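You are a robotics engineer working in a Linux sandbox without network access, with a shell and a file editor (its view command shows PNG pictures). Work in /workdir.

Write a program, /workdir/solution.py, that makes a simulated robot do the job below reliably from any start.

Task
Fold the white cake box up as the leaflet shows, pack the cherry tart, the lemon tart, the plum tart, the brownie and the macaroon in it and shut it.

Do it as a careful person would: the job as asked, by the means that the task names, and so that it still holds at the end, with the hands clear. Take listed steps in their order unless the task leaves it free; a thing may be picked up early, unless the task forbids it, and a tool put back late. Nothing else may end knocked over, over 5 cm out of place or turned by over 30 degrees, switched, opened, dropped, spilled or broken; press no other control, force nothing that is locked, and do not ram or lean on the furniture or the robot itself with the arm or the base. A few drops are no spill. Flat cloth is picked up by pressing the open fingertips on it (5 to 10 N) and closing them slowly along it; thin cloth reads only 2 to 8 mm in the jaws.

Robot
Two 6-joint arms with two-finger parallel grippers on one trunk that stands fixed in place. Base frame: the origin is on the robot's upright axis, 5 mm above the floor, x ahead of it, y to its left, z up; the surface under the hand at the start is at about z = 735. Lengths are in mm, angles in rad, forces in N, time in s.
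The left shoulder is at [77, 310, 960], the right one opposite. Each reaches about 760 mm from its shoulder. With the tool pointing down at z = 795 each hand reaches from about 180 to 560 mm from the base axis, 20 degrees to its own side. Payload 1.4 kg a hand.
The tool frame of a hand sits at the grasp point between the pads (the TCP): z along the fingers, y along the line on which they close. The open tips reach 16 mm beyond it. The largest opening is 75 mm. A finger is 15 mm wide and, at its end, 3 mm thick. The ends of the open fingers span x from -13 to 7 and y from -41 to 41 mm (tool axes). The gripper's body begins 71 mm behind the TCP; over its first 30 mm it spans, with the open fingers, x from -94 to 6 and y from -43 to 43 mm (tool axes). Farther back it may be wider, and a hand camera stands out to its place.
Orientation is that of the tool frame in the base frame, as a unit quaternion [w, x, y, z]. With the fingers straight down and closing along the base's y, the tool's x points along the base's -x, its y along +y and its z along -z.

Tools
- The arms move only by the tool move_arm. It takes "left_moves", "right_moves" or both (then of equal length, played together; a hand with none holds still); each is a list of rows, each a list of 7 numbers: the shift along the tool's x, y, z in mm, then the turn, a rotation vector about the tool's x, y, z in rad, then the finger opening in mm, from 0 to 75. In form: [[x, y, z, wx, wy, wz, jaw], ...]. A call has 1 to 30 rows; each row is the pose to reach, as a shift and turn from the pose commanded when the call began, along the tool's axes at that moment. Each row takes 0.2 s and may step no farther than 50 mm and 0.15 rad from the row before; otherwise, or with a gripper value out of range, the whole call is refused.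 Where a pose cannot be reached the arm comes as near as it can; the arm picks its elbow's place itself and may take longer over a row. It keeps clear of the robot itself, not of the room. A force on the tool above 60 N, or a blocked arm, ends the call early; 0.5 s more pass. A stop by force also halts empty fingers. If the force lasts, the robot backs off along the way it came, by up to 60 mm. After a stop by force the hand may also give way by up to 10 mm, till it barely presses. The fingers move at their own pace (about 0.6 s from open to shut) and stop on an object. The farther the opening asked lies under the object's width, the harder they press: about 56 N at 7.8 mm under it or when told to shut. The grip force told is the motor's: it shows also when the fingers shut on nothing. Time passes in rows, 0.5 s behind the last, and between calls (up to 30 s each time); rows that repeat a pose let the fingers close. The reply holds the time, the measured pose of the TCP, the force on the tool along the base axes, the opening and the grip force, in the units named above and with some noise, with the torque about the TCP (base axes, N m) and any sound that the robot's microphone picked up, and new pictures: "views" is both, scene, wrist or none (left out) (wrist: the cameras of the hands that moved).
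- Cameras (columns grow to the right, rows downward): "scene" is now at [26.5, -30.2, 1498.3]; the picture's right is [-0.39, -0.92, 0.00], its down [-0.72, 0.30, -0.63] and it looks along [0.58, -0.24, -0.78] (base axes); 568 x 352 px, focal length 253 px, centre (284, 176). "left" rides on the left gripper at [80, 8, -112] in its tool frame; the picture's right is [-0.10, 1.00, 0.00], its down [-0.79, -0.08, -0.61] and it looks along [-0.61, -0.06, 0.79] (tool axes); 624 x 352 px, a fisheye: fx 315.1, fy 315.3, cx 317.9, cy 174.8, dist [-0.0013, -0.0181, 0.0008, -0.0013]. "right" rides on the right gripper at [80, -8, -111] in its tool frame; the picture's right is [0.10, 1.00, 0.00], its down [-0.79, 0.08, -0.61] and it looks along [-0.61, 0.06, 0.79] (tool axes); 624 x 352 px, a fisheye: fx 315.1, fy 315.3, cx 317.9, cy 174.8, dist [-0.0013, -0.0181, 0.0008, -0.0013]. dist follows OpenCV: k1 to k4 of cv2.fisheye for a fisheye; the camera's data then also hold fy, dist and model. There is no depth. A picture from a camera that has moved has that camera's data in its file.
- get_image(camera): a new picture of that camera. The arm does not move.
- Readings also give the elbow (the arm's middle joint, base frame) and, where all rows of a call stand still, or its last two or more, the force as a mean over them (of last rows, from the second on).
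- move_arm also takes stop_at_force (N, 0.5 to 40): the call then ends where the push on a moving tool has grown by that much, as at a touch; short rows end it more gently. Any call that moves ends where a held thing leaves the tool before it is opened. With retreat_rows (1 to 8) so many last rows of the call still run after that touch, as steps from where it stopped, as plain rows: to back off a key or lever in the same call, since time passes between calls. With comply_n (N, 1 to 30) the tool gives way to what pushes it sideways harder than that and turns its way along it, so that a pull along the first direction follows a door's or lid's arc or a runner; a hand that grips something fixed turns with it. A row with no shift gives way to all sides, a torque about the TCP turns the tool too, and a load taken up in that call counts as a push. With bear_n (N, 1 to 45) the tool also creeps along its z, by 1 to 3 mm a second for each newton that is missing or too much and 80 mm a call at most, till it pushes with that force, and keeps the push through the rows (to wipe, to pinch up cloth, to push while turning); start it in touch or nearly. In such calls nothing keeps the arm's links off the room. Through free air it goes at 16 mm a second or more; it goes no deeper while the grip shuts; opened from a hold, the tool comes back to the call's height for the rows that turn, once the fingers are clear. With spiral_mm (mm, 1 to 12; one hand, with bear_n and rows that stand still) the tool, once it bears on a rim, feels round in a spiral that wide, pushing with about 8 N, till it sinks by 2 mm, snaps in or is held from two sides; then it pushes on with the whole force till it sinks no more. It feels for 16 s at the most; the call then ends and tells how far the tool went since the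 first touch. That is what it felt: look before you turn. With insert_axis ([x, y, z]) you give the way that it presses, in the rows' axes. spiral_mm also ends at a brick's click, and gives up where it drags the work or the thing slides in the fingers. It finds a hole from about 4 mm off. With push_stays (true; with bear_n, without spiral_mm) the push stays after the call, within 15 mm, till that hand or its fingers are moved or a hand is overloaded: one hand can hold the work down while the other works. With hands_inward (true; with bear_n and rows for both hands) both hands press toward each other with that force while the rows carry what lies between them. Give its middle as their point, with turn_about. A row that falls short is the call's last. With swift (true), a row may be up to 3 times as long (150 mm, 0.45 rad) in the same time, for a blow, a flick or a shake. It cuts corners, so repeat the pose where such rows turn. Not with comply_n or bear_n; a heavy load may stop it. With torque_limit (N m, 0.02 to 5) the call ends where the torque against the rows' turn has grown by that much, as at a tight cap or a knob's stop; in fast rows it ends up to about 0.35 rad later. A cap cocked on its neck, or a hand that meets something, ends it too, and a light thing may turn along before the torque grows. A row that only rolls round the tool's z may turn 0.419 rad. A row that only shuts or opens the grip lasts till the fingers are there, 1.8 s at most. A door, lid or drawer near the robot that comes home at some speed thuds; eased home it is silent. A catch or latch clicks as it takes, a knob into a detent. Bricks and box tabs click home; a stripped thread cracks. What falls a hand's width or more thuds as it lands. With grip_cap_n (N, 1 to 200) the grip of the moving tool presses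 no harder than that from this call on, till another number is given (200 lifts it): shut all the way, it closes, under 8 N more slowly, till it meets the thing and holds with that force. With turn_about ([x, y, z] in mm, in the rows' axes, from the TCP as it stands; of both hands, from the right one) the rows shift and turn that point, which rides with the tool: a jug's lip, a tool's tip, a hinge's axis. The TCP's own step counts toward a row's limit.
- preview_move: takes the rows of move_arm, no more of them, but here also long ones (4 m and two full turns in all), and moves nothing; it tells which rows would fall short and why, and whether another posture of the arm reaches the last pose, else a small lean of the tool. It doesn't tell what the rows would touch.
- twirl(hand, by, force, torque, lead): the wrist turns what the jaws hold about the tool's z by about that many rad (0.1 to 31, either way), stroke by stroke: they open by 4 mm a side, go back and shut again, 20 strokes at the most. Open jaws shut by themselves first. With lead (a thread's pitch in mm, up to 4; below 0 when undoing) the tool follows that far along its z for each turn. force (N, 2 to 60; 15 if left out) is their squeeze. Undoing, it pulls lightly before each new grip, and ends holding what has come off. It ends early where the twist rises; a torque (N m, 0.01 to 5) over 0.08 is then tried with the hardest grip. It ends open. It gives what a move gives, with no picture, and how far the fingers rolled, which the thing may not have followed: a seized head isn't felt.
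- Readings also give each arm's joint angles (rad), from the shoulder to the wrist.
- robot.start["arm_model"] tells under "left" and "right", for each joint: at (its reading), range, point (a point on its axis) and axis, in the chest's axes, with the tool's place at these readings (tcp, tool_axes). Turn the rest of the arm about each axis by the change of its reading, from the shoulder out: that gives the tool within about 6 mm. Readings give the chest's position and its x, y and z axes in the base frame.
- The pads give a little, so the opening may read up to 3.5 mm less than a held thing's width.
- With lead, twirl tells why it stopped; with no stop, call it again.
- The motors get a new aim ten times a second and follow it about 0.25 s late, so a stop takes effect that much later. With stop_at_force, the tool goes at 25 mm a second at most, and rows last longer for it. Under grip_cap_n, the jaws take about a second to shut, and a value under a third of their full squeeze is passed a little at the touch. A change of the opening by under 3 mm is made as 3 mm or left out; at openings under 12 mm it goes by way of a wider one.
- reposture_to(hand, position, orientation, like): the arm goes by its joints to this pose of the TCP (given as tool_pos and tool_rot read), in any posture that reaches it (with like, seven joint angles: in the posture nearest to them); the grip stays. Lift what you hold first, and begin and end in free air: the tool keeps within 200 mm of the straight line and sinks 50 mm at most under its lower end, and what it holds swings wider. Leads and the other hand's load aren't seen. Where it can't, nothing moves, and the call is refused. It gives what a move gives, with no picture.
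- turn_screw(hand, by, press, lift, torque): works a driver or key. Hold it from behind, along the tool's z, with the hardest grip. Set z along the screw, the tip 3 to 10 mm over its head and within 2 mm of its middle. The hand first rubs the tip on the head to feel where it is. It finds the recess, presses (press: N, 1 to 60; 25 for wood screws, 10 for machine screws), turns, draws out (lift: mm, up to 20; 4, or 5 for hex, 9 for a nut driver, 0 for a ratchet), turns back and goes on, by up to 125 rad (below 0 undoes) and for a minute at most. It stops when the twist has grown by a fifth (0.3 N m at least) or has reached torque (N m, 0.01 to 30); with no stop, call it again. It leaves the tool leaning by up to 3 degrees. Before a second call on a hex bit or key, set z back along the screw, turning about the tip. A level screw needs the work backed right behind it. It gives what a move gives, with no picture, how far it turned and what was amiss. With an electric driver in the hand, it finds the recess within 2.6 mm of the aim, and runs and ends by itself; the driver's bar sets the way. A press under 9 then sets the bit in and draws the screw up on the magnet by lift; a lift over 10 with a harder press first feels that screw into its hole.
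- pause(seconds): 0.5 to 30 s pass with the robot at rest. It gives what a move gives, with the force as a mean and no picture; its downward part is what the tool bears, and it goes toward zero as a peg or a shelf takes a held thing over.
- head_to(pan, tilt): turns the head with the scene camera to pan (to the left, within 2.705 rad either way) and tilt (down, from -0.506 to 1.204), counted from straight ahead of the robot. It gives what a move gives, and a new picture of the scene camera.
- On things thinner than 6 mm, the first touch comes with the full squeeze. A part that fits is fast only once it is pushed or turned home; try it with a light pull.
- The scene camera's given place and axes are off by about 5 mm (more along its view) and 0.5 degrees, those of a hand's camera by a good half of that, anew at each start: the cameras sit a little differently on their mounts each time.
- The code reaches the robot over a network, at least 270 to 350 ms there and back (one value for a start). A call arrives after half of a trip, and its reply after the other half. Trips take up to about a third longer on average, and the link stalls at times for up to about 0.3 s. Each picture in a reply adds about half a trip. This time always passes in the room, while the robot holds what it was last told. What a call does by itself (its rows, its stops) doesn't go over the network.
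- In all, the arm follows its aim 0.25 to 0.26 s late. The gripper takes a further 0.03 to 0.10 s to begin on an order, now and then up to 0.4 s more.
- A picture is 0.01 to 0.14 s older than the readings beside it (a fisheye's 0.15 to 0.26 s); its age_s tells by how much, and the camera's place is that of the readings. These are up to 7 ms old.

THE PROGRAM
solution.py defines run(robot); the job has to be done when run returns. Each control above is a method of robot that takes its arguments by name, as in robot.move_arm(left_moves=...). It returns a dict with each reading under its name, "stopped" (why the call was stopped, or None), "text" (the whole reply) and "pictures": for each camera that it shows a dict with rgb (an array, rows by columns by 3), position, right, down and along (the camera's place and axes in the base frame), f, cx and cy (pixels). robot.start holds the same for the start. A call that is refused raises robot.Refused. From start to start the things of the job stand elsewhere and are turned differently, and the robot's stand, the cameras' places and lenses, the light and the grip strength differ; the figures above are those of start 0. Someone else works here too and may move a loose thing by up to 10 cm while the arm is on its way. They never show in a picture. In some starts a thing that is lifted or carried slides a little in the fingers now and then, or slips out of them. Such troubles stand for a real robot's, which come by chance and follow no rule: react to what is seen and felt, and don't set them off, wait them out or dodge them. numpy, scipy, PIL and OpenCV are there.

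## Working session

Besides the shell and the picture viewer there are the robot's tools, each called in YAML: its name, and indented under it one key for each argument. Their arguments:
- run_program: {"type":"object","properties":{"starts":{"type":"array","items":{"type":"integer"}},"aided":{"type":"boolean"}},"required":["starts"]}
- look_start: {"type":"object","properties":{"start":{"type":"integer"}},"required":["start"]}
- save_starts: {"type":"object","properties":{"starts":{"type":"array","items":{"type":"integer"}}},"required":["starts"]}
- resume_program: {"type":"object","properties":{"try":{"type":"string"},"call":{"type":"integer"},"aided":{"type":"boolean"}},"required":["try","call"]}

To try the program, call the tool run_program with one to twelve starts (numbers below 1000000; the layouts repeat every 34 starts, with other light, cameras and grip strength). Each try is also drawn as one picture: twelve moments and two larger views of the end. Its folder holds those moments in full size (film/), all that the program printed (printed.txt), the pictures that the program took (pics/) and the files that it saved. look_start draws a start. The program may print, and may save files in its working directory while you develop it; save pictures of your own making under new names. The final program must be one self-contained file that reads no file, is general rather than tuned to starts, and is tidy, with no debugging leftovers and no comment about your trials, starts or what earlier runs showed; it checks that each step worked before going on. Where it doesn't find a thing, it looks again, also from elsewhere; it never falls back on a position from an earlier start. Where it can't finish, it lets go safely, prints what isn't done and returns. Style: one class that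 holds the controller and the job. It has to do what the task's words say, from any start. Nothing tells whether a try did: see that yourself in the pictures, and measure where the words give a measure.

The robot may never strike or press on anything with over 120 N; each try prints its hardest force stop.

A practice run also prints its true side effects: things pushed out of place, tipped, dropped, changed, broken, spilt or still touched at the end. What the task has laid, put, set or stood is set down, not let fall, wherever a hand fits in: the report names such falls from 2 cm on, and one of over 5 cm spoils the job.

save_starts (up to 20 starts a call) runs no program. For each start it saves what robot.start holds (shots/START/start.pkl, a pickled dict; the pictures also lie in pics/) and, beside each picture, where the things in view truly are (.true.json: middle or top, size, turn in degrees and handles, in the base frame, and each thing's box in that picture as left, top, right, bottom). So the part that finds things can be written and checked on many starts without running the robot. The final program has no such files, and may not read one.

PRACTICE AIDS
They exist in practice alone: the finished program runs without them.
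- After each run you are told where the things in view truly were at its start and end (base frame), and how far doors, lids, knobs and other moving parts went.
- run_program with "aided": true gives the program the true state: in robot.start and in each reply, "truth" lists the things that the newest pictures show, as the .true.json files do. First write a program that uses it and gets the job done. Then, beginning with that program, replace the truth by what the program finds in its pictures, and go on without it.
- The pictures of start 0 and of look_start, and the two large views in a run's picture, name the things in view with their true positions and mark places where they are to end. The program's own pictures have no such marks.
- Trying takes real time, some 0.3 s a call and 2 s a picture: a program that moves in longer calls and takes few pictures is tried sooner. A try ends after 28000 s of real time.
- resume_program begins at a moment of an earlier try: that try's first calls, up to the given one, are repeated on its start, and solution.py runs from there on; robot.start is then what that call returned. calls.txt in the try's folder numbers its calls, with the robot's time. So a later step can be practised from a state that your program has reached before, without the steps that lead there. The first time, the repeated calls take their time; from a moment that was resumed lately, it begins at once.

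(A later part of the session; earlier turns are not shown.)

```bash
cd /workdir; cat dev/fl.py; cat > dev/pr.py <<'P'
"""prise success by stance"""
import sys,glob,re,collections
T=collections.defaultdict(list)
for d in sorted(glob.glob('/workdir/runs/1[2-9]*_start*')):
    if int(d.split('/')[-1][:3])<int(sys.argv[1]): continue
    try: N=open(d+'/notes.txt').read().split('\n')
    except: continue
    st=None
    for i,l in enumerate(N):
        m=re.search(r'(FOLD|CREASE).* \(?(?:side. )?([rl][+-]1/-?\d+/\d+)\)? room (\d+)',l)
        if m: st=m[2]; cur=None
        m=re.search(r'bend (\w+) plan \d+ lift (\d+) ([\d.]+)',l)
        if m:
            if cur is None: cur=[d.split('/')[-1].replace('start',''),0]; T[(m[1],st)].append(cur)
            cur[1]+=1
for k,v in sorted(T.items()): print(*k,len(v),'first ok',sum(c[1]==1 for c in v),' '.join(f'{a}:{b}' for a,b in v if b>1))
P
python3 dev/pr.py 124
```

```text
"""fl.py RUN: flap steps, compact"""
import sys,glob,re
for d in sorted(glob.glob('/workdir/runs/'+sys.argv[1].replace('_','_start')+'*')):
    print(d[-3:]); out=''
    for l in open(d+'/notes.txt'):
        m=re.match(r' *(\d+) [A-Z]{3,} .*?(\S+) room',l)
        if m or 'END' in l:
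            if '>' in out: print(out[:230])
            out=m and f' {m[1]} {m[2]}'; name=None
        m=re.search(r'level (\S+) P(\d+) (\S+)',l)
        if m: M=m[3].split(','); out+=f' ({m[1]} P{m[2]} {M[0]}:{M[-1]})'.replace(' P30','')
        m=re.search(r'lift (\d+)\S* (\d+)',l)
        if m: out+=f'w{m[1]}g{m[2]}'
        m=re.search(r'bend (\w+) plan',l)
        if m:
            if not name: out=m[1]+out
            name=m[1]
        m=out and name and re.search('see.* '+name+r'=(-?\d+)',l)
        if m: out+='>'+m[1]
flap r-1/0/0 45 first ok 42 128_40:3 134_20:2 135_43:2
flap r-1/25/0 2 first ok 1 134_17:2
sideL l+1/-50/22 2 first ok 2 
sideL l+1/0/22 1 first ok 0 128_31:2
sideL r+1/-50/0 1 first ok 1 
sideL r+1/0/0 25 first ok 24 128_40:3
sideL r+1/25/0 6 first ok 4 124_19:2 134_20:2
sideL r+1/50/0 4 first ok 4 
sideL r-1/-50/22 3 first ok 1 128_9:2 135_43:2
sideL r-1/0/0 1 first ok 1 
sideL r-1/0/12 1 first ok 1 
sideL r-1/0/22 2 first ok 2 
sideL r-1/25/12 1 first ok 1 
sideL r-1/25/22 1 first ok 1 
sideL r-1/50/22 5 first ok 4 131_8:2
sideR l-1/50/22 1 first ok 0 124_16:2
sideR r+1/-25/0 3 first ok 2 134_20:3
sideR r+1/-25/22 1 first ok 0 134_22:2
sideR r+1/-50/0 1 first ok 0 128_36:2
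sideR r+1/-50/22 3 first ok 1 128_38:2 135_21:2
sideR r+1/0/0 9 first ok 9 
sideR r+1/0/12 9 first ok 3 128_33:2 131_8:2 134_24:2 134_25:2 134_67:2 135_67:2
sideR r+1/0/22 1 first ok 0 128_31:2
sideR r+1/25/0 5 first ok 4 135_43:2
sideR r+1/25/22 1 first ok 0 128_40:5
sideR r+1/50/0 1 first ok 1 
sideR r+1/50/22 3 first ok 0 135_50:5 135_50:5 135_50:5
sideR r-1/-25/0 2 first ok 2 
sideR r-1/-50/0 2 first ok 1 128_40:2
sideR r-1/-50/22 3 first ok 3 
sideR r-1/0/0 10 first ok 10 
sideR r-1/0/22 1 first ok 1 
top r+1/0/0 45 first ok 40 128_39:3 128_40:4 131_8:2 134_20:3 135_43:2
top r+1/0/12 5 first ok 4 128_31:2
top r+1/0/22 2 first ok 2 
wingL r+1/-25/22 1 first ok 1 
wingL r+1/0/0 34 first ok 29 128_39:3 128_40:5 131_8:2 134_20:3 135_43:3
wingL r+1/25/0 1 first ok 1 
wingL r+1/25/22 1 first ok 1 
wingL r-1/-25/0 1 first ok 1 
wingL r-1/0/0 9 first ok 7 124_32:4 128_31:4
wingR r+1/0/0 31 first ok 27 128_31:2 128_39:2 131_8:3 134_20:3
wingR r+1/25/0 6 first ok 6 
wingR r+1/25/22 1 first ok 1 
wingR r-1/-25/0 2 first ok 1 128_40:5
wingR r-1/-25/22 1 first ok 1 
wingR r-1/0/0 4 first ok 3 128_40:4
wingR r-1/25/22 3 first ok 2 135_43:3
```

```bash
cd /workdir; cat dev/e_x.py; cat dev/tips.py; cat dev/truetip.py | head -30; grep -h "DRAG\|FOLD ONE" runs/1[2-3]*_start{1,9,16,35,43,50}/notes.txt 2>/dev/null | cut -c1-120; rm -f /tmp/*.png; python3 dev/map.py 135_50:12 135_43:5
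```

```text
def exp(s):
    s.survey(); s.draw_board()
    s.say({k[:3]:(v[:2]-s.truth[k]['centre'][:2]).round() for k,v in s.loose.items()},{k[:3]:s.truth[k]['centre'][:2] for k in s.loose})
"""tips.py RUN hand crease from to: fingertips (out, up, along) from a crease after each call"""
import sys; sys.path.insert(0,'/workdir/dev')
from ov import *
run,h,cr,a,b=sys.argv[1:6]; L=load(runs(run.replace('_','_start'))[0])
for n in range(int(a),int(b)+1):
    s,r,e=at(L,n)
    if h+'_moves' not in e['args'] and not r.get('truth'): continue
    F=S.inverse(s.crease(cr)); T=F@s.tool(h); G=F@s.goal[h].pose; w=r[h+'_gripper_width']; j=w/2+1.2; g=s.goal[h].jaw/2+1.2
    f=lambda T,j: sorted(S.apply(T,S.TIP+[[0,j,0],[0,-j,0]])[:,1:].round().astype(int).tolist())
    tl=lambda T: round(np.degrees(np.arctan2(T[1,2],-T[2,2])))
    print(n,e['tag'].split('/')[-1],f(T,j),tl(T),'goal',f(G,g),tl(G),'F',(F[:3,:3]@r[h+'_ft_force']).round(),'w',w,'g',r[h+'_grasp_force'],{k:round(s.truth[k]['now']) for k in sys.argv[6:] if s.tt.get(k)==n} or '')
"""truetip.py RUN name: true tips (from the wrist picture) against read ones, at calls that end pressing with a picture"""
import sys; sys.path.insert(0,'/workdir/dev')
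from ov import *
L=load(runs(sys.argv[1].replace('_','_start'))[0])
for _,r,e in L[1:-1]:
    if not r.get('pictures'): continue
    s,r,e=at(L,e['n'])
    for h in S.HANDS:
        if h in r['pictures'] and s.goal[h].push[2]<-10:
            tip=S.apply(s.goal[h].pose,S.TIP)
            cr=min(('sideR','sideL','wingR','wingL','flap','top'),key=lambda n:np.linalg.norm(S.apply(S.inverse(s.crease(n)),tip)*[.3,1,1]))
            j=r[h+'_gripper_width']/2+1.2
            def f(T=None,j=j):
                T=S.inverse(s.crease(cr))@(s.tool(h) if T is None else T); return f"{sorted(S.apply(T,S.TIP+[[0,j,0],[0,-j,0]])[:,1:].round().astype(int).tolist())} {np.degrees(np.arctan2(T[1,2],-T[2,2])):.1f}".replace(', ',',')
            a=f(); g=f(s.goal[h].pose); sl=S.SLACK[h]; s.P[sl,sl]+=np.diag([15,15,15,.05,.05,.05])**2
            out=S.unit((tip-S.SHOULDER[h])*[1,1,0])@s.crease(cr)[:3,1]
            v=s.views({h:r['pictures'][h]}); x,P,t=s.fit(v,s.x,(40,30,24,16,10,6,4,3),s.carried(cr)); s.x=x
            print(e['n'],cr,f'out{out:.1f} P{-s.goal[h].push[2]:.0f}','goal',g.split(',')[0][2:],'read',a,'seen',f(),f'q{t[0].sum()/t[1].sum():.2f}',round(s.truth[cr]['now']))
 10 DRAG [ 500.6 -180.9  198.7] -> [ 474.5 -182.5  198.7]
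 10 FOLD ONE SIDE UP (sideR r-1/-50/22) room 9 cpu 1
 17 DRAG [ 500.  -246.1   11.5] -> [ 477.7 -290.7   12.5]
 17 FOLD ONE SIDE UP (sideL r-1/-50/22) room 9 cpu 2
 12 DRAG [ 498.3 -246.9   11.4] -> [ 482.  -288.6   11.4]
 17 DRAG [ 482.8 -287.7   11.6] -> [ 471.4 -309.5   11.5]
 17 FOLD ONE SIDE UP (sideL r-1/-50/22) room 21 cpu 1
 12 DRAG [499.3 -30.1 181.8] -> [469.4  10.6 180.7]
 12 FOLD ONE SIDE UP (sideR l-1/50/22) room 1 cpu 9
 11 DRAG [ 498.  -245.2   11.3] -> [ 494.5 -300.5   12.5]
 16 DRAG [ 495.1 -299.6   12.9] -> [ 484.6 -309.9   13. ]
 16 FOLD ONE SIDE UP (sideL r-1/-50/22) room 9 cpu 1
 11 DRAG [499.6 -30.2 181.2] -> [ 475.9 -141.4  181.2]
 11 FOLD ONE SIDE UP (sideR r+1/50/22) room 6 cpu 10
 62 DRAG [ 472.8 -139.5  180.1] -> [ 498.9 -140.3  179.8]
 68 DRAG [ 501.8 -141.7  179.3] -> [ 476.7 -143.3  179.3]
 68 FOLD ONE SIDE UP (sideR r+1/50/22) room 8 cpu 1
114 FOLD ONE SIDE UP (sideR r+1/50/22) room 9 cpu 0
```

View /tmp/a.png

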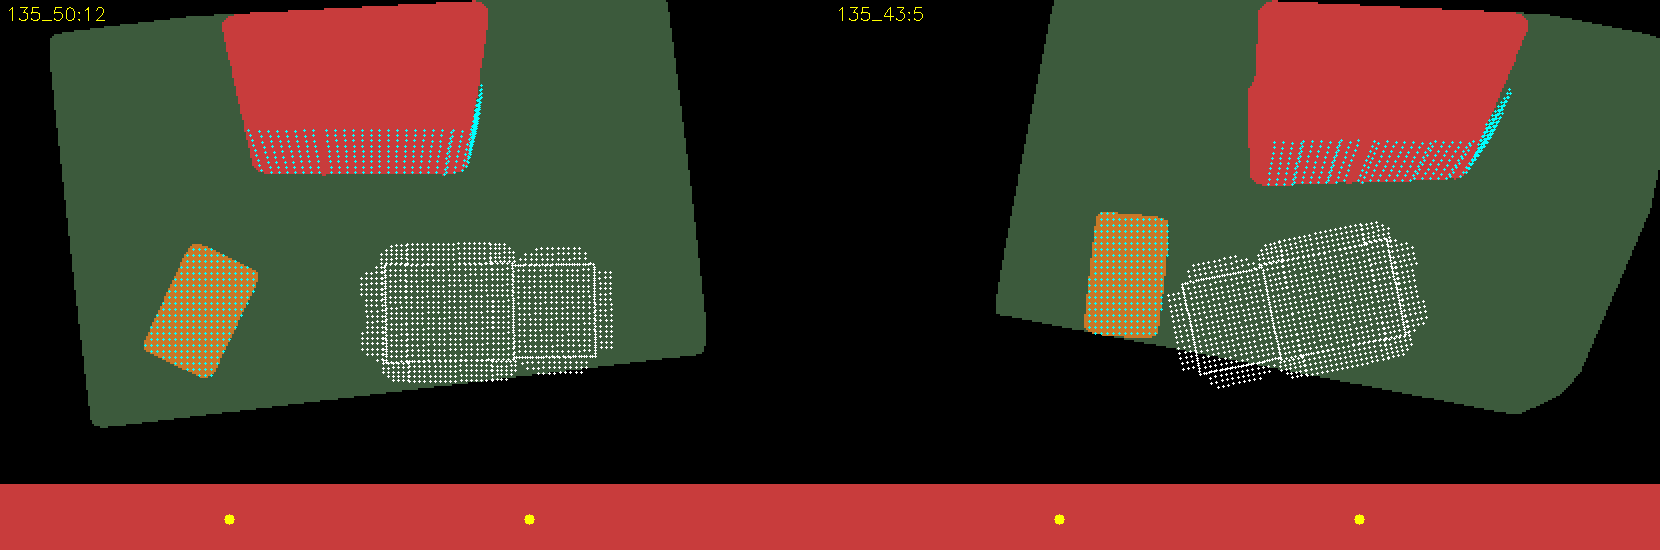

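```bash
cd /workdir; python3 dev/tips.py 135_50 right sideR 13 21 sideR; python3 dev/tips.py 135_50 right sideR 28 30 sideR; grep -n "FOLD ONE" -A8 runs/135_start67/notes.txt | cut -c1-100; grep -n "FOLD ONE" -A5 runs/135_start34/notes.txt | cut -c1-100
```

```text
13 prise [[-16, -4], [61, -7]] -3 goal [[-28, 5], [49, -2]] -5 F [ 1. -3. 35.] w 74.0 g 0.0 {'sideR': 0}
14 level_on [[-16, -3], [60, -6]] -3 goal [[-28, 5], [49, -2]] -5 F [ 3. -7. 30.] w 74.0 g 0.1 {'sideR': 0}
15 level_on [[-17, -4], [60, -6]] -2 goal [[-28, 5], [49, -1]] -5 F [ 3. -7. 28.] w 74.4 g 0.1 {'sideR': 0}
16 level_on [[-17, -5], [60, -6]] -2 goal [[-28, 5], [49, 0]] -4 F [ 1. -2. 27.] w 74.4 g 0.0 {'sideR': 0}
17 level_on [[-17, -5], [59, -6]] -1 goal [[-28, 5], [49, 1]] -3 F [ 3. -5. 27.] w 74.4 g 0.1 {'sideR': 0}
18 level_on [[-18, -6], [59, -6]] -1 goal [[-28, 5], [49, 1]] -3 F [ 2. -2. 26.] w 74.4 g 0.1 {'sideR': 0}
19 level_on [[-18, -6], [58, -6]] 0 goal [[-28, 5], [49, 2]] -2 F [ 2.  1. 26.] w 74.4 g 0.0 {'sideR': 0}
20 prise [[-5, -6], [42, 9]] 18 goal [[-21, 8], [29, 21]] 15 F [ 2.  2. 30.] w 47.0 g 0.0 {'sideR': 0}
21 unbend [[-27, 69], [51, 70]] 0 goal [[-28, 71], [49, 71]] 0 F [ 0. -0. -1.] w 75.1 g 0.1 {'sideR': 0}
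28 level_on [[-19, -6], [58, -6]] 0 goal [[-28, 5], [49, 2]] -2 F [ 2.  1. 25.] w 74.7 g 0.1 {'sideR': 0}
29 prise [[-4, -6], [45, 10]] 18 goal [[-21, 8], [29, 21]] 15 F [ 2.  2. 30.] w 49.2 g 0.0 {'sideR': 0}
30 unbend [[-26, 68], [51, 69]] 1 goal [[-28, 70], [50, 70]] 0 F [ 0. -0. -1.] w 75.1 g 0.0 {'sideR': 0}
9: 15 FOLD ONE SIDE UP (sideR r+1/0/12) room 26 cpu 0
10- 16   see 0.97   ERR box[7.3 1.6 2.2] -0.4 t0
11- 23   level -2.3 P30 10,9,9,8,8,3
12- 24   bend sideR plan 29 lift 63 17.4
13- 25   see 0.97 sideR=8 moved [-4.7  2.5  0.4]  ERR box[7.7 1.2 1.5] 0.1 t0
14- 32   level -2.3 P30 10,9,9,8,7,4
15- 33   bend sideR plan 37 lift 63 17.3
16- 34   see 0.97 sideR=13 moved [-3.5  3.2  0.3]  ERR box[7.1 1.3 1.1] 0.4 t0
17- 35   bend sideR plan 69 jaw 38 w 53 g 11.0
9: 12 FOLD ONE SIDE UP (sideR r+1/0/0) room 26 cpu 0
10- 13   see 0.97   ERR box[ 1.3  6.8 -0.1] 0.8 t0
11- 20   level -2.3 P30 11,10,9,8,8,4
12- 21   bend sideR plan 29 lift 63 18.1
13- 22   see 0.94 sideR=9 moved [-5.   0.1  0.3]  ERR box[ 2.3  6.9 -1.6] 1.1 t0
14- 24   bend sideR plan 64 jaw 40 w 57 g 11.8
```

```bash
cd /workdir; cat > dev/e_pr.py <<'P'
def exp(s):
    name,stance='sideR',Stance('right',1,50,22)
    self=s
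    above, ((_, width, start), *path), at = self.approach(name, stance, 90)
    hand, gentle, spare, relief = stance.hand, name == 'top', at.args[2] - 10, 0
    pressing = partial(at, jaw=75, press=PRESS + 6, share=.5)
    self.move(**{hand: [above, at(HEEL, 75, 10), at(HEEL, 75, 2)._replace(speed=30), pressing(HEEL)]}, speed=100,hold=1,views='both')
    first = self.level_on(hand, pressing, self.crease(name)[:3, 0])
    self.move(**{hand:[self.goal[hand]]},views='both')
    ways = [pressing(first + 6.5 * part, share=.5 - .2 * part - min(4 * part, relief))._replace(jaw=width - spare)
            for part in np.linspace(-.25, 1, 21).clip(0) ** 1.5]
    path = [point for point in path if first + 7 < point[0] and (gentle or point[0] < 17)]
    ways += [pressing(tilt, jaw=jaw, share=.35 * (1 - tilt / TILT) - relief)._replace(jaw=jaw - spare) for tilt, jaw, _ in path]
    for i in range(0,len(ways),4):
        r=self.move(**{hand: ways[i:i+4]}, speed=20, grip=22,views='both'); s.say(r['right_gripper_width'],r['right_grasp_force'],s.truth['white cake box']['centre'])
P
dev/mk.sh dev/e_pr.py runs/135_start50 12
```

```text
(no output)
```

resume_program:
  try: "135_start50"
  call: 12
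  aided: true

```text
start 50: the program ran to its end; ended at 98 s after 13 calls; force stops 0; side effects: cake box is still touched; picture: runs/138_start50/film.png
truly, at the start (base frame, mm): white cake box middle [495.0, -22.0, 750.0], turned -178.0 degrees; cherry tart middle [531.0, 290.0, 771.0], turned -25.0 degrees; white cake box inside top [495.0, -24.0, 751.0], turned -178.0 degrees; lemon tart middle [459.0, 325.0, 771.0], turned 12.0 degrees; plum tart middle [388.0, 360.0, 771.0], turned 49.0 degrees; brownie middle [532.0, 373.0, 772.0], turned -17.0 degrees; macaroon middle [451.0, 412.0, 773.0], turned -25.0 degrees; white cake box right side middle [378.0, -26.0, 750.0], turned to 0.0 degrees (shut 90.0, open 0.0); white cake box right front ear middle [374.0, 83.0, 750.0], turned to 0.0 degrees (shut 90.0, open 0.0); white cake box right back ear middle [382.0, -133.0, 750.0], turned to 0.0 degrees (shut 90.0, open 0.0); white cake box front wall middle [491.0, 85.0, 750.0], turned to -0.0 degrees (shut 90.0, open 0.0); white cake box wall top middle [490.0, 109.0, 750.0], turned to -0.0 degrees (shut 90.0, open 0.0); white cake box inner wall middle [489.0, 132.0, 750.0], turned to 0.0 degrees (shut 90.0, open 0.0); cooling board middle [475.0, 359.0, 754.0], turned 65.0 degrees; white cake box back wall middle [499.0, -129.0, 750.0], turned to -0.0 degrees (shut 90.0, open 0.0); white cake box right lid wing middle [395.0, -238.0, 750.0], turned to 0.0 degrees (shut 90.0, open 0.0)
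truly, at the end (base frame, mm): white cake box middle [470.0, -133.0, 750.0], turned -177.0 degrees; cherry tart middle [531.0, 290.0, 771.0], turned -25.0 degrees; white cake box inside top [470.0, -134.0, 751.0], turned -177.0 degrees; lemon tart middle [459.0, 325.0, 771.0], turned 12.0 degrees; plum tart middle [388.0, 360.0, 771.0], turned 49.0 degrees; brownie middle [532.0, 373.0, 772.0], turned -17.0 degrees; macaroon middle [451.0, 412.0, 773.0], turned -25.0 degrees; white cake box right side middle [353.0, -138.0, 750.0], turned to 0.0 degrees (shut 90.0, open 0.0); white cake box right front ear middle [348.0, -29.0, 750.0], turned to 0.0 degrees (shut 90.0, open 0.0); white cake box front wall middle [465.0, -25.0, 750.0], turned to 0.2 degrees (shut 90.0, open 0.0); white cake box wall top middle [464.0, -2.0, 750.0], turned to -0.0 degrees (shut 90.0, open 0.0); white cake box right back ear middle [358.0, -244.0, 750.0], turned to 0.0 degrees (shut 90.0, open 0.0); white cake box inner wall middle [463.0, 22.0, 750.0], turned to -0.0 degrees (shut 90.0, open 0.0); white cake box back wall middle [474.0, -240.0, 750.0], turned to 0.0 degrees (shut 90.0, open 0.0); white cake box left side middle [587.0, -127.0, 750.0], turned to 0.0 degrees (shut 90.0, open 0.0); white cake box left front ear middle [582.0, -19.0, 750.0], turned to 0.0 degrees (shut 90.0, open 0.0)
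truly, parts that move: white cake box right side turns from 90 (shut) to 0 (open) degrees: 0 at the start, 0 to 8.1 on the way, 0 at the end; white cake box right front ear turns from 90 (shut) to 0 (open) degrees: 0 at the start, 0 to 0 on the way, 0 at the end; white cake box right back ear turns from 90 (shut) to 0 (open) degrees: 0 at the start, 0 to 0 on the way, 0 at the end; white cake box front wall turns from 90 (shut) to 0 (open) degrees: -0 at the start, -0 to 0.2 on the way, 0.2 at the end; white cake box wall top turns from 90 (shut) to 0 (open) degrees: -0 at the start, -0 to -0 on the way, -0 at the end; white cake box inner wall turns from 90 (shut) to 0 (open) degrees: 0 at the start, 0 to 0 on the way, -0 at the end; white cake box back wall turns from 90 (shut) to 0 (open) degrees: -0 at the start, -0 to -0 on the way, 0 at the end; white cake box right lid wing turns from 90 (shut) to 0 (open) degrees: 0 at the start, 0 to 0 on the way, 0 at the end
```

```bash
cd /workdir; cat runs/138_start50/notes.txt; python3 dev/tips.py 138_50 right sideR 19 25 sideR; python3 dev/truetip.py 138_50; rm -f /tmp/*.png; python3 dev/ov.py 2 1.2 138_50:R:19,21,23,25
```

```text
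 18   level -3.0 P30 9,9,10,9,2
 20 62.2 12.0 [469.0, -133.0, 750.0]
 21 56.6 16.5 [470.0, -133.0, 750.0]
 22 53.6 13.8 [470.0, -133.0, 750.0]
 23 53.6 13.5 [470.0, -133.0, 750.0]
 24 53.3 12.5 [470.0, -133.0, 750.0]
 25 49.6 0.1 [470.0, -133.0, 750.0]
 25 END t 98 cpu 1
19 exp [[-17, -6], [60, -6]] -1 goal [[-28, 5], [49, 1]] -3 F [ 2. -3. 27.] w 74.4 g 0.0 {'sideR': 0}
20 exp [[-8, -7], [57, -7]] 0 goal [[-16, 4], [37, 2]] -3 F [ 4. -2. 31.] w 62.2 g 12.0 {'sideR': 0}
21 exp [[-3, -7], [56, -6]] 1 goal [[-16, 5], [37, 2]] -3 F [ 3.  1. 33.] w 56.6 g 16.5 {'sideR': 1}
22 exp [[0, -7], [56, -5]] 2 goal [[-16, 5], [37, 4]] -1 F [ 1.  4. 34.] w 53.6 g 13.8 {'sideR': 3}
23 exp [[0, -7], [56, -3]] 4 goal [[-16, 5], [37, 6]] 1 F [ 1.  4. 31.] w 53.6 g 13.5 {'sideR': 6}
24 exp [[0, -6], [56, -1]] 6 goal [[-16, 6], [37, 9]] 3 F [ 3.  3. 32.] w 53.3 g 12.5 {'sideR': 8}
25 exp [[-2, -6], [47, 11]] 18 goal [[-21, 8], [29, 21]] 15 F [ 3.  2. 31.] w 49.6 g 0.1 {'sideR': 0}
13 sideR out-0.8 P30 goal -27 read [[-15,-3],[61,-7]] -2.9 seen [[-27,9],[49,4]] -4.8 q0.98 0
19 sideR out-0.8 P30 goal -28 read [[-17,-6],[60,-6]] -0.6 seen [[-28,6],[49,4]] -2.1 q0.98 0
20 sideR out-0.8 P30 goal -22 read [[-8,-7],[57,-7]] -0.4 seen [[-24,6],[41,4]] -2.2 q0.96 0
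21 sideR out-0.8 P30 goal -19 read [[-3,-7],[56,-6]] 0.9 seen [[-18,6],[41,5]] -0.7 q0.97 1
22 sideR out-0.8 P30 goal -17 read [[0,-7],[56,-5]] 2.2 seen [[-15,6],[41,6]] 0.5 q0.98 3
23 sideR out-0.8 P30 goal -18 read [[0,-7],[56,-3]] 4.3 seen [[-15,6],[41,9]] 2.8 q0.98 6
24 sideR out-0.8 P30 goal -17 read [[0,-6],[56,-1]] 6.1 seen [[-15,6],[41,11]] 4.6 q0.98 8
25 sideR out-0.8 P30 goal -21 read [[-2,-6],[47,11]] 18.4 seen [[-15,6],[34,22]] 17.6 q0.98 0
```

View /tmp/a.png

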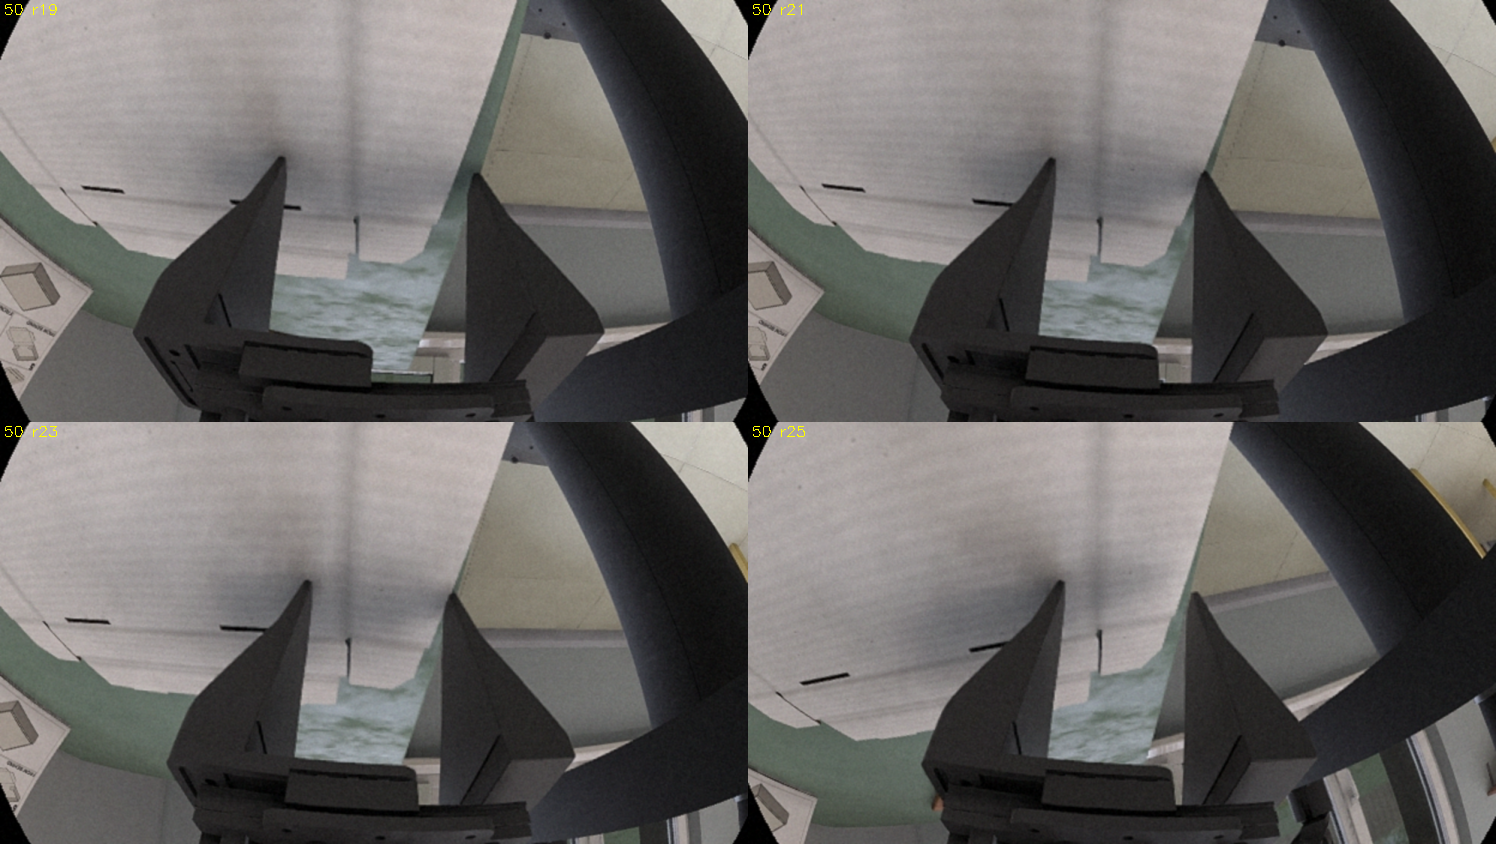

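```bash
cd /workdir; cp dev/p4_fold.py dev/old/p4_135.py; cat > dev/e_pr.py <<'P'
def prise2(self,name,stance,light=9,firm_cap=22,cut=3.,trace=False):
    above, ((_, width, start), *path), at = self.approach(name, stance, 90)
    hand, gentle, spare = stance.hand, name == 'top', at.args[2] - 10
    firm = not gentle and self.off_trunk(hand, at(HEEL, 75, press=PRESS + 6, share=.5)) > 2
    pressing = partial(at, jaw=75, press=PRESS + 6*firm, share=.5)
    self.move(**{hand: [above, at(HEEL, 75, 10), at(HEEL, 75, 2)._replace(speed=30), pressing(HEEL)]}, speed=100)
    first = self.level_on(hand, pressing, self.crease(name)[:3, 0])
    a = [pressing(first + cut * part, share=.5 - .4 * part)._replace(jaw=width - spare) for part in np.linspace(-1, 1, 11).clip(0)]
    b = [pressing(first + cut + (6.5-cut) * part, share=.1 + .1 * part)._replace(jaw=width - spare) for part in np.linspace(-.3, 1, 10).clip(0)]
    path = [point for point in path if first + 7 < point[0] and (gentle or point[0] < 17)]
    b += [pressing(tilt, jaw=jaw, share=.25 * (1 - tilt / TILT))._replace(jaw=jaw - spare) for tilt, jaw, _ in path]
    for ways,g in ((a,light),(b,9 if gentle else firm_cap)):
        for i in range(0,len(ways),4 if trace else 99):
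            r=self.move(**{hand: ways[i:i+(4 if trace else 99)]}, speed=20, grip=g,views='both' if trace else 'scene'); self.say(r[hand+'_gripper_width'],r[hand+'_grasp_force'],self.truth[name]['now'])
    return at
def exp(s):
    prise2(s,'sideR',Stance('right',1,50,22),trace=True)
P
dev/mk.sh dev/e_pr.py runs/135_start50 12
```

```text
(no output)
```

resume_program:
  try: "135_start50"
  call: 12
  aided: true

```text
start 50: the program ran to its end; ended at 98 s after 13 calls; force stops 0; side effects: cake box is still touched; picture: runs/139_start50/film.png
truly, at the start (base frame, mm): white cake box middle [495.0, -22.0, 750.0], turned -178.0 degrees; cherry tart middle [531.0, 290.0, 771.0], turned -25.0 degrees; white cake box inside top [495.0, -24.0, 751.0], turned -178.0 degrees; lemon tart middle [459.0, 325.0, 771.0], turned 12.0 degrees; plum tart middle [388.0, 360.0, 771.0], turned 49.0 degrees; brownie middle [532.0, 373.0, 772.0], turned -17.0 degrees; macaroon middle [451.0, 412.0, 773.0], turned -25.0 degrees; white cake box right side middle [378.0, -26.0, 750.0], turned to 0.0 degrees (shut 90.0, open 0.0); white cake box right front ear middle [374.0, 83.0, 750.0], turned to 0.0 degrees (shut 90.0, open 0.0); white cake box right back ear middle [382.0, -133.0, 750.0], turned to 0.0 degrees (shut 90.0, open 0.0); white cake box front wall middle [491.0, 85.0, 750.0], turned to -0.0 degrees (shut 90.0, open 0.0); white cake box wall top middle [490.0, 109.0, 750.0], turned to -0.0 degrees (shut 90.0, open 0.0); white cake box inner wall middle [489.0, 132.0, 750.0], turned to 0.0 degrees (shut 90.0, open 0.0); cooling board middle [475.0, 359.0, 754.0], turned 65.0 degrees; white cake box back wall middle [499.0, -129.0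, 750.0], turned to -0.0 degrees (shut 90.0, open 0.0); white cake box right lid wing middle [395.0, -238.0, 750.0], turned to 0.0 degrees (shut 90.0, open 0.0)
truly, at the end (base frame, mm): white cake box middle [470.0, -133.0, 750.0], turned -178.0 degrees; cherry tart middle [531.0, 290.0, 771.0], turned -25.0 degrees; white cake box inside top [470.0, -134.0, 751.0], turned -178.0 degrees; lemon tart middle [459.0, 325.0, 771.0], turned 12.0 degrees; plum tart middle [388.0, 360.0, 771.0], turned 49.0 degrees; brownie middle [532.0, 373.0, 772.0], turned -17.0 degrees; macaroon middle [451.0, 412.0, 773.0], turned -25.0 degrees; white cake box right side middle [353.0, -138.0, 750.0], turned to 0.1 degrees (shut 90.0, open 0.0); white cake box right front ear middle [348.0, -29.0, 750.0], turned to 0.0 degrees (shut 90.0, open 0.0); white cake box front wall middle [465.0, -25.0, 750.0], turned to 0.2 degrees (shut 90.0, open 0.0); white cake box wall top middle [464.0, -2.0, 750.0], turned to -0.0 degrees (shut 90.0, open 0.0); white cake box right back ear middle [358.0, -244.0, 750.0], turned to 0.0 degrees (shut 90.0, open 0.0); white cake box inner wall middle [463.0, 22.0, 750.0], turned to -0.0 degrees (shut 90.0, open 0.0); white cake box back wall middle [474.0, -240.0, 750.0], turned to 0.0 degrees (shut 90.0, open 0.0); white cake box left side middle [587.0, -128.0, 750.0], turned to 0.0 degrees (shut 90.0, open 0.0); white cake box left front ear middle [582.0, -19.0, 750.0], turned to 0.0 degrees (shut 90.0, open 0.0)
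truly, parts that move: white cake box right side turns from 90 (shut) to 0 (open) degrees: 0 at the start, 0 to 8 on the way, 0.1 at the end; white cake box right front ear turns from 90 (shut) to 0 (open) degrees: 0 at the start, 0 to 0 on the way, 0 at the end; white cake box right back ear turns from 90 (shut) to 0 (open) degrees: 0 at the start, 0 to 0 on the way, 0 at the end; white cake box front wall turns from 90 (shut) to 0 (open) degrees: -0 at the start, -0 to 0.2 on the way, 0.2 at the end; white cake box wall top turns from 90 (shut) to 0 (open) degrees: -0 at the start, -0 to -0 on the way, -0 at the end; white cake box inner wall turns from 90 (shut) to 0 (open) degrees: 0 at the start, 0 to 0 on the way, -0 at the end; white cake box back wall turns from 90 (shut) to 0 (open) degrees: -0 at the start, -0 to -0 on the way, 0 at the end; white cake box right lid wing turns from 90 (shut) to 0 (open) degrees: 0 at the start, 0 to 0 on the way, 0 at the end
```

```bash
cd /workdir; cat runs/139_start50/notes.txt; python3 dev/truetip.py 139_50
```

```text
 18   level -3.0 P30 10,9,9,8,3
 19 62.2 6.1 0.0
 20 62.2 5.9 1.0
 21 60.3 12.0 4.1
 22 52.9 10.7 5.9
 23 52.9 11.4 8.0
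 24 50.3 0.0 0.1
 25 50.3 0.1 0.1
 25 END t 98 cpu 1
19 sideR out-0.8 P30 goal -22 read [[-7,-7],[57,-7]] -0.3 seen [[-23,6],[41,4]] -2.1 q0.97 0
20 sideR out-0.8 P30 goal -22 read [[-8,-7],[57,-6]] 1.0 seen [[-23,6],[42,5]] -0.9 q0.98 1
21 sideR out-0.8 P30 goal -21 read [[-5,-7],[57,-3]] 3.3 seen [[-22,6],[41,8]] 1.5 q0.96 4
22 sideR out-0.8 P30 goal -17 read [[2,-6],[57,-2]] 4.6 seen [[-16,6],[40,9]] 2.7 q0.97 6
23 sideR out-0.8 P30 goal -17 read [[1,-7],[56,0]] 6.3 seen [[-15,6],[40,11]] 4.7 q0.97 8
24 sideR out-0.8 P30 goal -21 read [[-1,-6],[50,8]] 14.5 seen [[-15,6],[36,18]] 13.0 q0.97 0
25 sideR out-0.8 P30 goal -21 read [[-3,-6],[47,11]] 18.6 seen [[-16,6],[35,22]] 17.6 q0.98 0
```

```bash
cd /workdir; for r in 128_40 134_20 135_43 131_8 128_31 128_39; do python3 dev/fl.py $r | grep -v "^front" | sed -E 's/ \((-?[0-9.]+)( P24)? [0-9-]+:[0-9-]+\)/ (\1\2)/g' | cut -c1-150; done
```

```text
t40
sideR 11 r+1/25/22) (-3.0)w48g0>0 (-3.0)w50g0>0 (-3.7)w49g0>0 (-3.0)w48g0>0 (-3.0)w50g0>0>-0>0
sideR 54 r-1/-50/0) (-3.0)w50g0>7 (-3.0)w53g11>14>27>48>77
sideL 84 r+1/0/0) (-1.6)w50g0>1 (-1.6)w50g0>3 (-2.3)w63g17>10>24>42>76>81
top 162 r+1/0/0 (-3.7 P24)w49g0>2 (-3.0 P24)w49g0>1 (-2.3 P24)w48g0>3 (-3.7 P24)w47g2>8>13>17>21>25>36>71
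wingR 233 r-1/-25/0 (-2.3)w38g0>1 (-2.3)w38g0>0 (-2.3)w40g0>1 (-2.3 P24)w40g0>0 (-2.3 P24)w40g0>0>-0>-0
wingR 287 r-1/0/0 (-2.3)w38g0>0 (-2.3)w39g0>0 (-3.0)w38g0>7 (-2.3)w51g9>19>93
wingL 327 r+1/0/0 (-1.6)w38g0>0 (-3.0)w40g0>1 (-3.0)w38g0>2 (-3.0)w41g0>2 (-3.0)w45g0>12>35>91
flap 375 r-1/0/0 (-3.0)w42g0>0 (-3.7)w41g0>7 (-3.0)w52g5>23>60
t20
sideR 7 r+1/-25/0) (-3.7)w49g0>1 (-3.7 P24)w50g0>2 (-3.0 P24)w62g8>9>28>50>76>80>81
sideL 45 r+1/25/0) (-2.3)w50g0>5 (-2.3)w49g5>13>27>49>78>81>83
top 119 r+1/0/0 (-3.7 P24)w47g0>3 (-3.7 P24)w49g0>3 (-3.0 P24)w50g0>10>16>22>34>68
wingR 179 r+1/0/0 (-3.0)w39g0>2 (-2.3)w39g0>5 (-2.3)w57g9>11>34>91
wingL 212 r+1/0/0 (-3.0)w38g0>-1 (-2.3)w41g0>1 (-3.0)w58g8>19>88
flap 242 r-1/0/0 (-3.0)w38g0>5 (-3.0)w48g10>20>60
t43
sideL 16 r-1/-50/22) (-2.3)w48g0>3 (-3.0)w51g12>8>26>49>80>83>84
sideR 57 r+1/25/0) (-2.3)w49g0>6 (-3.0)w61g18>14>30>75>82>84
top 136 r+1/0/0 (-3.0 P24)w48g0>-1 (-3.7 P24)w49g4>10>19>31>44>70
wingR 200 r-1/25/22 (-3.0)w39g0>0 (-3.0)w37g0>6 (-2.3)w39g8>15>38>92
wingL 237 r+1/0/0 (-3.0)w41g0>2 (-3.0)w38g0>7 (-3.0)w48g5>16>52>94
flap 268 r-1/0/0 (-3.7)w39g0>0 (-3.7)w39g0>9>35>61
rt8
sideR 8 r+1/0/12) (-3.0)w52g11>7 (-3.0)w50g11>11>28>49>78>82>84
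sideL 40 r-1/50/22) (-3.0)w47g0>2 (-3.0)w51g11>8>24>44>79>83>84
top 110 r+1/0/0 (-3.0 P24)w49g0>5 (-3.0 P24)w58g6>12>17>21>33>41>69
wingR 174 r+1/0/0 (-3.0)w40g0>2 (-3.0)w40g0>8 (-3.0)w52g11>18>98
wingL 202 r+1/0/0 (-2.3)w40g0>3 (-3.0)w51g10>15>50>94
flap 226 r-1/0/0 (-2.3)w43g14>16>59
t31
sideL 7 l+1/0/22) (-3.7)w51g12>7 (-3.0)w50g11>12>28>49>79
sideR 40 r+1/0/22) (-1.6)w55g15>5 (-3.0)w52g15>9>30>80
top 103 r+1/0/12 (-1.6 P24)w50g0>-0 (-1.6 P24)w49g4>10>18>24>30>35>67
wingR 168 r+1/0/0 (-3.0)w39g0>3 (-2.3)w54g12>13>61>96
wingL 192 r-1/0/0 (-4.4)w38g0>5 (-3.7)w37g0>5 (-3.0)w37g0>8 (-3.0)w40g7>14>52>94
flap 227 r-1/25/0 (-4.4)w55g12>12>57
t39
sideR 8 r-1/0/0) (-2.3)w59g19>10>24>44>77>80
sideL 29 r+1/-50/0) (-2.3)w48g0>10>19>33>82
top 95 r+1/0/0 (-3.0 P24)w48g0>5 (-3.7 P24)w48g0>5 (-3.7 P24)w55g6>14>19>24>34>72
wingR 154 r+1/0/0 (-2.3)w39g0>3 (-3.0)w55g17>12>37>93
wingL 178 r+1/0/0 (-3.0)w41g0>-0 (-3.0)w40g0>2 (-3.0)w60g14>19>84>96
flap 210 r-1/0/0 (-2.3)w59g11>11>34>56
```

```bash
cd /workdir; grep -n "drift" runs/13[145]*/notes.txt runs/128*/notes.txt | awk -F: '{split($1,a,"/"); c[a[2]]++} END{for(k in c) printf "%s:%d ", k, c[k]}' | tr ' ' '\n' | sort | tr '\n' ' '; echo; cat > dev/mv.py <<'P'
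"""true box movement (inward +) per stroke"""
import sys; sys.path.insert(0,'/workdir/dev')
from ov import *
import re
for pat in sys.argv[1:]:
  for run in runs(pat.replace('_','_start')+('' if '_' in pat else '_*')):
    L=load(run); by={e['n']:e for _,r,e in L if e}; out=[]; last=None
    for l in open(f'/workdir/runs/{run}/notes.txt'):
        m=re.match(r' *(\d+) +bend (\w+) plan \d+ (lift)?',l)
        if not m or int(m[1])+2 not in by: continue
        n=int(m[1]); a,b=(np.array(by[k]['pre']['truth']['white cake box']['centre']) for k in (n,n+2)); yaw=by[n]['pre']['x'][5]
        d=-(b-a)[:2]@(S.rotation([0,0,yaw])[:2,:2]@S.PANELS[m[2]][2])
        out.append((' '+m[2][:1]+m[2][-1]+':' if m[2]!=last else ',')+('P' if m[3] else '')+f'{d:.0f}'+'*'*bool(by[n]['pre'].get('slippery'))); last=m[2]
    print(run.replace('start',''),''.join(out).replace('-0','0')[:170],flush=True)
P
python3 dev/mv.py 135 128_40 134_20 131_8 128_31 128_39 131_41 128_41
```

```text
128_start19:3 128_start31:3 128_start39:1 128_start40:3 131_start13:1 131_start19:5 131_start3:1 131_start8:3 134_start17:2 134_start20:4 135_start43:3 135_start48:1 135_start50:15 
135_11  sR:P-2,-1,0,1,0,0 sL:P-1,0,1,0,0,0 tp:P0,5,0,0,1 ft:0,-1,0 wR:P-3,-1,0 wL:P-4,4,0 fp:P-3,17,-1
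135_18  sL:P-2,7,6,0,0,0 sR:P-6,0,0,0,0 tp:P0,0,1,0,-1,0 ft:-1,1,0 wR:P-4,5,0 wL:P-4,4,0 fp:P-5,0
135_21  sR:P-5,P-3,0,1,0,1 sL:P-1,0,0,0,0 tp:P0,1,0,-1,0,-1,0 ft:-1,0,-1,0 wR:P-4,0,0 wL:P-2,3,0 fp:P-5,-1
135_26  sR:P-6,0,1,0,0 sL:P-3,11,1,0,0,0 tp:P2,0,0,0 ft:0,-1,-1,1,0,0,0,0
135_28  sR:P-5,0,0,0,0 sL:P-3,0,1,1,1,0 tp:P0,0,-1,-1,0,0 ft:-1,-1,-1,0 wR:P-5,4,0 wL:P-4,7,1 fp:P-4,1,-1
135_34  sR:P-6,0,0,0 sL:P-2,0,0,0,0,0 tp:P0,0,0,0,0 ft:-1,0,0 wR:P-5,0,0 wL:P-3,5,0 fp:P-6,0
135_43  sL:P0,P-3,2,0,1,2,1 sR:P-4,P-4,6,1,1,1 tp:P0,P0,0,0,0,0 ft:1,-1,0 wR:P-3,P-2,P1*,3*,1* wL:P-5*,P-4*,P-3*,0*,0* fp:P-5*,P-4*,7*,-1*
135_48  sR:P-4,9,-1,0,0,0,0 sL:P0,2,1,0,0,0 tp:P0,0,0,0,0,1,0 ft:0,0,0,0 wR:P-1,2,0* wL:P-1*,1*,0* fp:P-4*,0*
135_50  sR:P0,P0,P0*,P-1*,P0*,P0*,P-1*,P-1*,P1*,P0*,P-1*,P1*,P0*,P0*,P0*
135_57  sR:P-7,0,0,0,1 sL:P-2,0,0,0,0,0 tp:P0,0,-1,0,0 ft:-2,-1,-1,0 wR:P-3,0,0 wL:P-3,8,0 fp:P-6,-1
135_67  sR:P-6,P-5,0,2,1,1 sL:P3,14,17,0,0 tp:P0,-1,-1,-1,-1,1 ft:-2,-1,0 wR:P-6,7,1 wL:P-3,9,0 fp:P-6,0
135_75  sR:P-5,4,0,2,0 sL:P-1,12,-1,0,0,1 tp:P0,1,-1,0,0,0 ft:-1,-1,0 wR:P-3,0,0 wL:P-3,7,0 fp:P3,0
128_40  sR:P-3,P-2,P-5,P-3,P-1,P-3,P0,3,-1,2 sL:P-1,P-1,P0,1,-1,0,0 tp:P0,P0,P0,P1,0,0,0,1,0,0 ft:1,0,0 wR:P-3,P-3,P-4,P-3,P-3,P-3,P-5,P-6,P-2,0 wL:P0,P-5*,P-4*,P-5*,P-4*,4*,0* 
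134_20  sR:P-4,P1,P-4,3,-1,1,0,2 sL:P-2,P5,3,1,1,1,1 tp:P-1,P0,P0,-1,0,0,0 ft:1,2,1,0 wR:P-5,P-3,P-1,1,0 wL:P-3,P-2*,P-2*,2* fp:P-4*,P4*,0*
131_8  sR:P-1,P-2,4,0,1,1,1 sL:P-2,P-1,7,1,1,1,1 tp:P0,P0,0,0,0,0,0 ft:2,2,0 wR:P-3,P-3,P-3,0 wL:P-2,P-3,-1,0 fp:P4,0
128_31  sL:P-3,P-1,7,1,1 sR:P-1,P-2,3,1* tp:P-1*,P0*,0*,0*,0*,-1*,0* ft:0*,0*,0*,0* wR:P-4*,P-1*,0*,0* wL:P-8*,P-8*,P-4*,P-3*,0*,0* fp:P-4*,0*
128_39  sR:P-2,3,0,0,0 sL:P-2,4,3,0 tp:P-1,P0,P0,1,0,0,0 ft:2,3,0 wR:P-2,P-4,3,0 wL:P-3,P-2,P-3,0,0 fp:P-3,3,0
131_41  sR:P-3,0,0,0 sL:P-2,12,0,0,0,0 tp:P0,0,0,0,0 ft:0,0,0 wR:P-3,0,0 wL:P-1,0,0 fp:P-7,0
128_41  sR:P-4,0,0,0 sL:P-1,5,1,0 tp:P0,0,0,0,0,0 ft:0,0,0,0,0,0
```

```bash
cd /workdir; python3 - <<'P'
s=open('dev/e_pr.py').read()
s=s.replace("trace=False):","trace=False,shove=10):")
s=s.replace("    for ways,g in","""    out=self.crease(name)[:3,1]
    def shoved(way,f): return way._replace(push=way.push+np.r_[-f*out,np.cross(way.pose[:3,:3]@TIP,-f*out)])
    a=[shoved(w,shove*k) for w,k in zip(a,np.linspace(-1,1,11).clip(0))]; b=[shoved(w,shove) for w in b]
    for ways,g in""")
s=s.replace("trace=True)","trace=True,firm_cap=18)").replace("self.truth[name]['now'])","self.truth[name]['now'],self.truth['white cake box']['centre'])")
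open('dev/e_pr.py','w').write(s)
P
dev/mk.sh dev/e_pr.py runs/135_start50 12
```

```text
(no output)
```

resume_program:
  try: "135_start50"
  call: 12
  aided: true

```text
start 50: the program ran to its end; ended at 97 s after 13 calls; force stops 0; side effects: cake box is still touched; cake box right side is still touched; picture: runs/140_start50/film.png
truly, at the start (base frame, mm): white cake box middle [495.0, -22.0, 750.0], turned -178.0 degrees; cherry tart middle [531.0, 290.0, 771.0], turned -25.0 degrees; white cake box inside top [495.0, -24.0, 751.0], turned -178.0 degrees; lemon tart middle [459.0, 325.0, 771.0], turned 12.0 degrees; plum tart middle [388.0, 360.0, 771.0], turned 49.0 degrees; brownie middle [532.0, 373.0, 772.0], turned -17.0 degrees; macaroon middle [451.0, 412.0, 773.0], turned -25.0 degrees; white cake box right side middle [378.0, -26.0, 750.0], turned to 0.0 degrees (shut 90.0, open 0.0); white cake box right front ear middle [374.0, 83.0, 750.0], turned to 0.0 degrees (shut 90.0, open 0.0); white cake box right back ear middle [382.0, -133.0, 750.0], turned to 0.0 degrees (shut 90.0, open 0.0); white cake box front wall middle [491.0, 85.0, 750.0], turned to -0.0 degrees (shut 90.0, open 0.0); white cake box wall top middle [490.0, 109.0, 750.0], turned to -0.0 degrees (shut 90.0, open 0.0); white cake box inner wall middle [489.0, 132.0, 750.0], turned to 0.0 degrees (shut 90.0, open 0.0); cooling board middle [475.0, 359.0, 754.0], turned 65.0 degrees; white cake box back wall middle [499.0, -129.0, 750.0], turned to -0.0 degrees (shut 90.0, open 0.0); white cake box right lid wing middle [395.0, -238.0, 750.0], turned to 0.0 degrees (shut 90.0, open 0.0)
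truly, at the end (base frame, mm): white cake box middle [565.0, -137.0, 750.0], turned -179.0 degrees; cherry tart middle [531.0, 290.0, 771.0], turned -25.0 degrees; white cake box inside top [565.0, -139.0, 751.0], turned -179.0 degrees; lemon tart middle [459.0, 325.0, 771.0], turned 12.0 degrees; plum tart middle [388.0, 360.0, 771.0], turned 49.0 degrees; brownie middle [532.0, 373.0, 772.0], turned -17.0 degrees; macaroon middle [451.0, 412.0, 773.0], turned -25.0 degrees; white cake box right side middle [448.0, -139.0, 750.0], turned to 0.0 degrees (shut 90.0, open 0.0); white cake box right front ear middle [446.0, -30.0, 750.0], turned to 0.1 degrees (shut 90.0, open 0.0); white cake box front wall middle [563.0, -30.0, 750.0], turned to 0.0 degrees (shut 90.0, open 0.0); white cake box right back ear middle [450.0, -245.0, 750.0], turned to 0.1 degrees (shut 90.0, open 0.0); white cake box wall top middle [563.0, -6.0, 750.0], turned to -0.0 degrees (shut 90.0, open 0.0); white cake box inner wall middle [562.0, 18.0, 750.0], turned to -0.0 degrees (shut 90.0, open 0.0); white cake box back wall middle [566.0, -244.0, 750.0], turned to 0.0 degrees (shut 90.0, open 0.0); white cake box left side middle [682.0, -135.0, 750.0], turned to 0.0 degrees (shut 90.0, open 0.0); white cake box left front ear middle [680.0, -26.0, 750.0], turned to 0.0 degrees (shut 90.0, open 0.0)
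truly, parts that move: white cake box right side turns from 90 (shut) to 0 (open) degrees: 0 at the start, 0 to 0.8 on the way, 0 at the end; white cake box right front ear turns from 90 (shut) to 0 (open) degrees: 0 at the start, 0 to 0.1 on the way, 0.1 at the end; white cake box right back ear turns from 90 (shut) to 0 (open) degrees: 0 at the start, 0 to 0.1 on the way, 0.1 at the end; white cake box front wall turns from 90 (shut) to 0 (open) degrees: -0 at the start, -0 to 0.2 on the way, 0 at the end; white cake box wall top turns from 90 (shut) to 0 (open) degrees: -0 at the start, -0 to -0 on the way, -0 at the end; white cake box inner wall turns from 90 (shut) to 0 (open) degrees: 0 at the start, 0 to 0 on the way, -0 at the end; white cake box back wall turns from 90 (shut) to 0 (open) degrees: -0 at the start, -0 to -0 on the way, 0 at the end; white cake box right lid wing turns from 90 (shut) to 0 (open) degrees: 0 at the start, 0 to 0 on the way, 0 at the end
```

```bash
cd /workdir; cat runs/140_start50/notes.txt; python3 dev/truetip.py 140_50; python3 dev/tips.py 140_50 right sideR 21 24 | sed 's/.* F / F /'
```

```text
 18   level -3.0 P30 10,9,9,9,2
 19 62.2 6.3 0.0 [470.0, -133.0, 750.0]
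 20 62.2 5.6 0.8 [471.0, -132.0, 750.0]
 21 54.4 7.3 -0.0 [493.0, -138.0, 750.0]
 22 52.5 7.8 0.1 [493.0, -138.0, 750.0]
 23 51.1 0.3 0.1 [503.0, -139.0, 750.0]
 24 51.1 0.1 0.0 [544.0, -138.0, 750.0]
 25 47.7 0.0 0.0 [565.0, -137.0, 750.0]
 25 END t 97 cpu 1
19 sideR out-0.8 P30 goal -22 read [[-8,-6],[57,-7]] -0.4 seen [[-24,6],[41,4]] -2.2 q0.97 0
20 sideR out-0.8 P30 goal -22 read [[-10,-7],[54,-6]] 0.2 seen [[-23,6],[41,5]] -1.3 q0.97 1
21 sideR out-0.8 P30 goal -18 read [[-30,-4],[26,-6]] -2.3 seen [[-16,6],[41,4]] -2.3 q0.98 0
22 sideR out-0.8 P30 goal -17 read [[-29,-4],[26,-6]] -2.1 seen [[-14,6],[41,4]] -2.1 q0.99 0
23 sideR out-0.8 P30 goal -16 read [[-38,-3],[15,-4]] -2.2 seen [[-45,-13],[8,-16]] -2.8 q0.49 0
24 sideR out-0.8 P30 goal -21 read [[-80,-1],[-26,-3]] -2.3 seen [[-73,-22],[-20,-25]] -2.3 q0.20 0
25 sideR out-0.8 P30 goal -20 read [[-97,-2],[-47,-3]] -2.1 seen [[-72,-20],[-22,-22]] -1.3 q0.25 0
 F [ 1.  6. 28.] w 54.4 g 7.3 
 F [-0.  8. 28.] w 52.5 g 7.8 
 F [ 0.  7. 27.] w 51.1 g 0.3 
 F [-0.  7. 25.] w 51.1 g 0.1 
```

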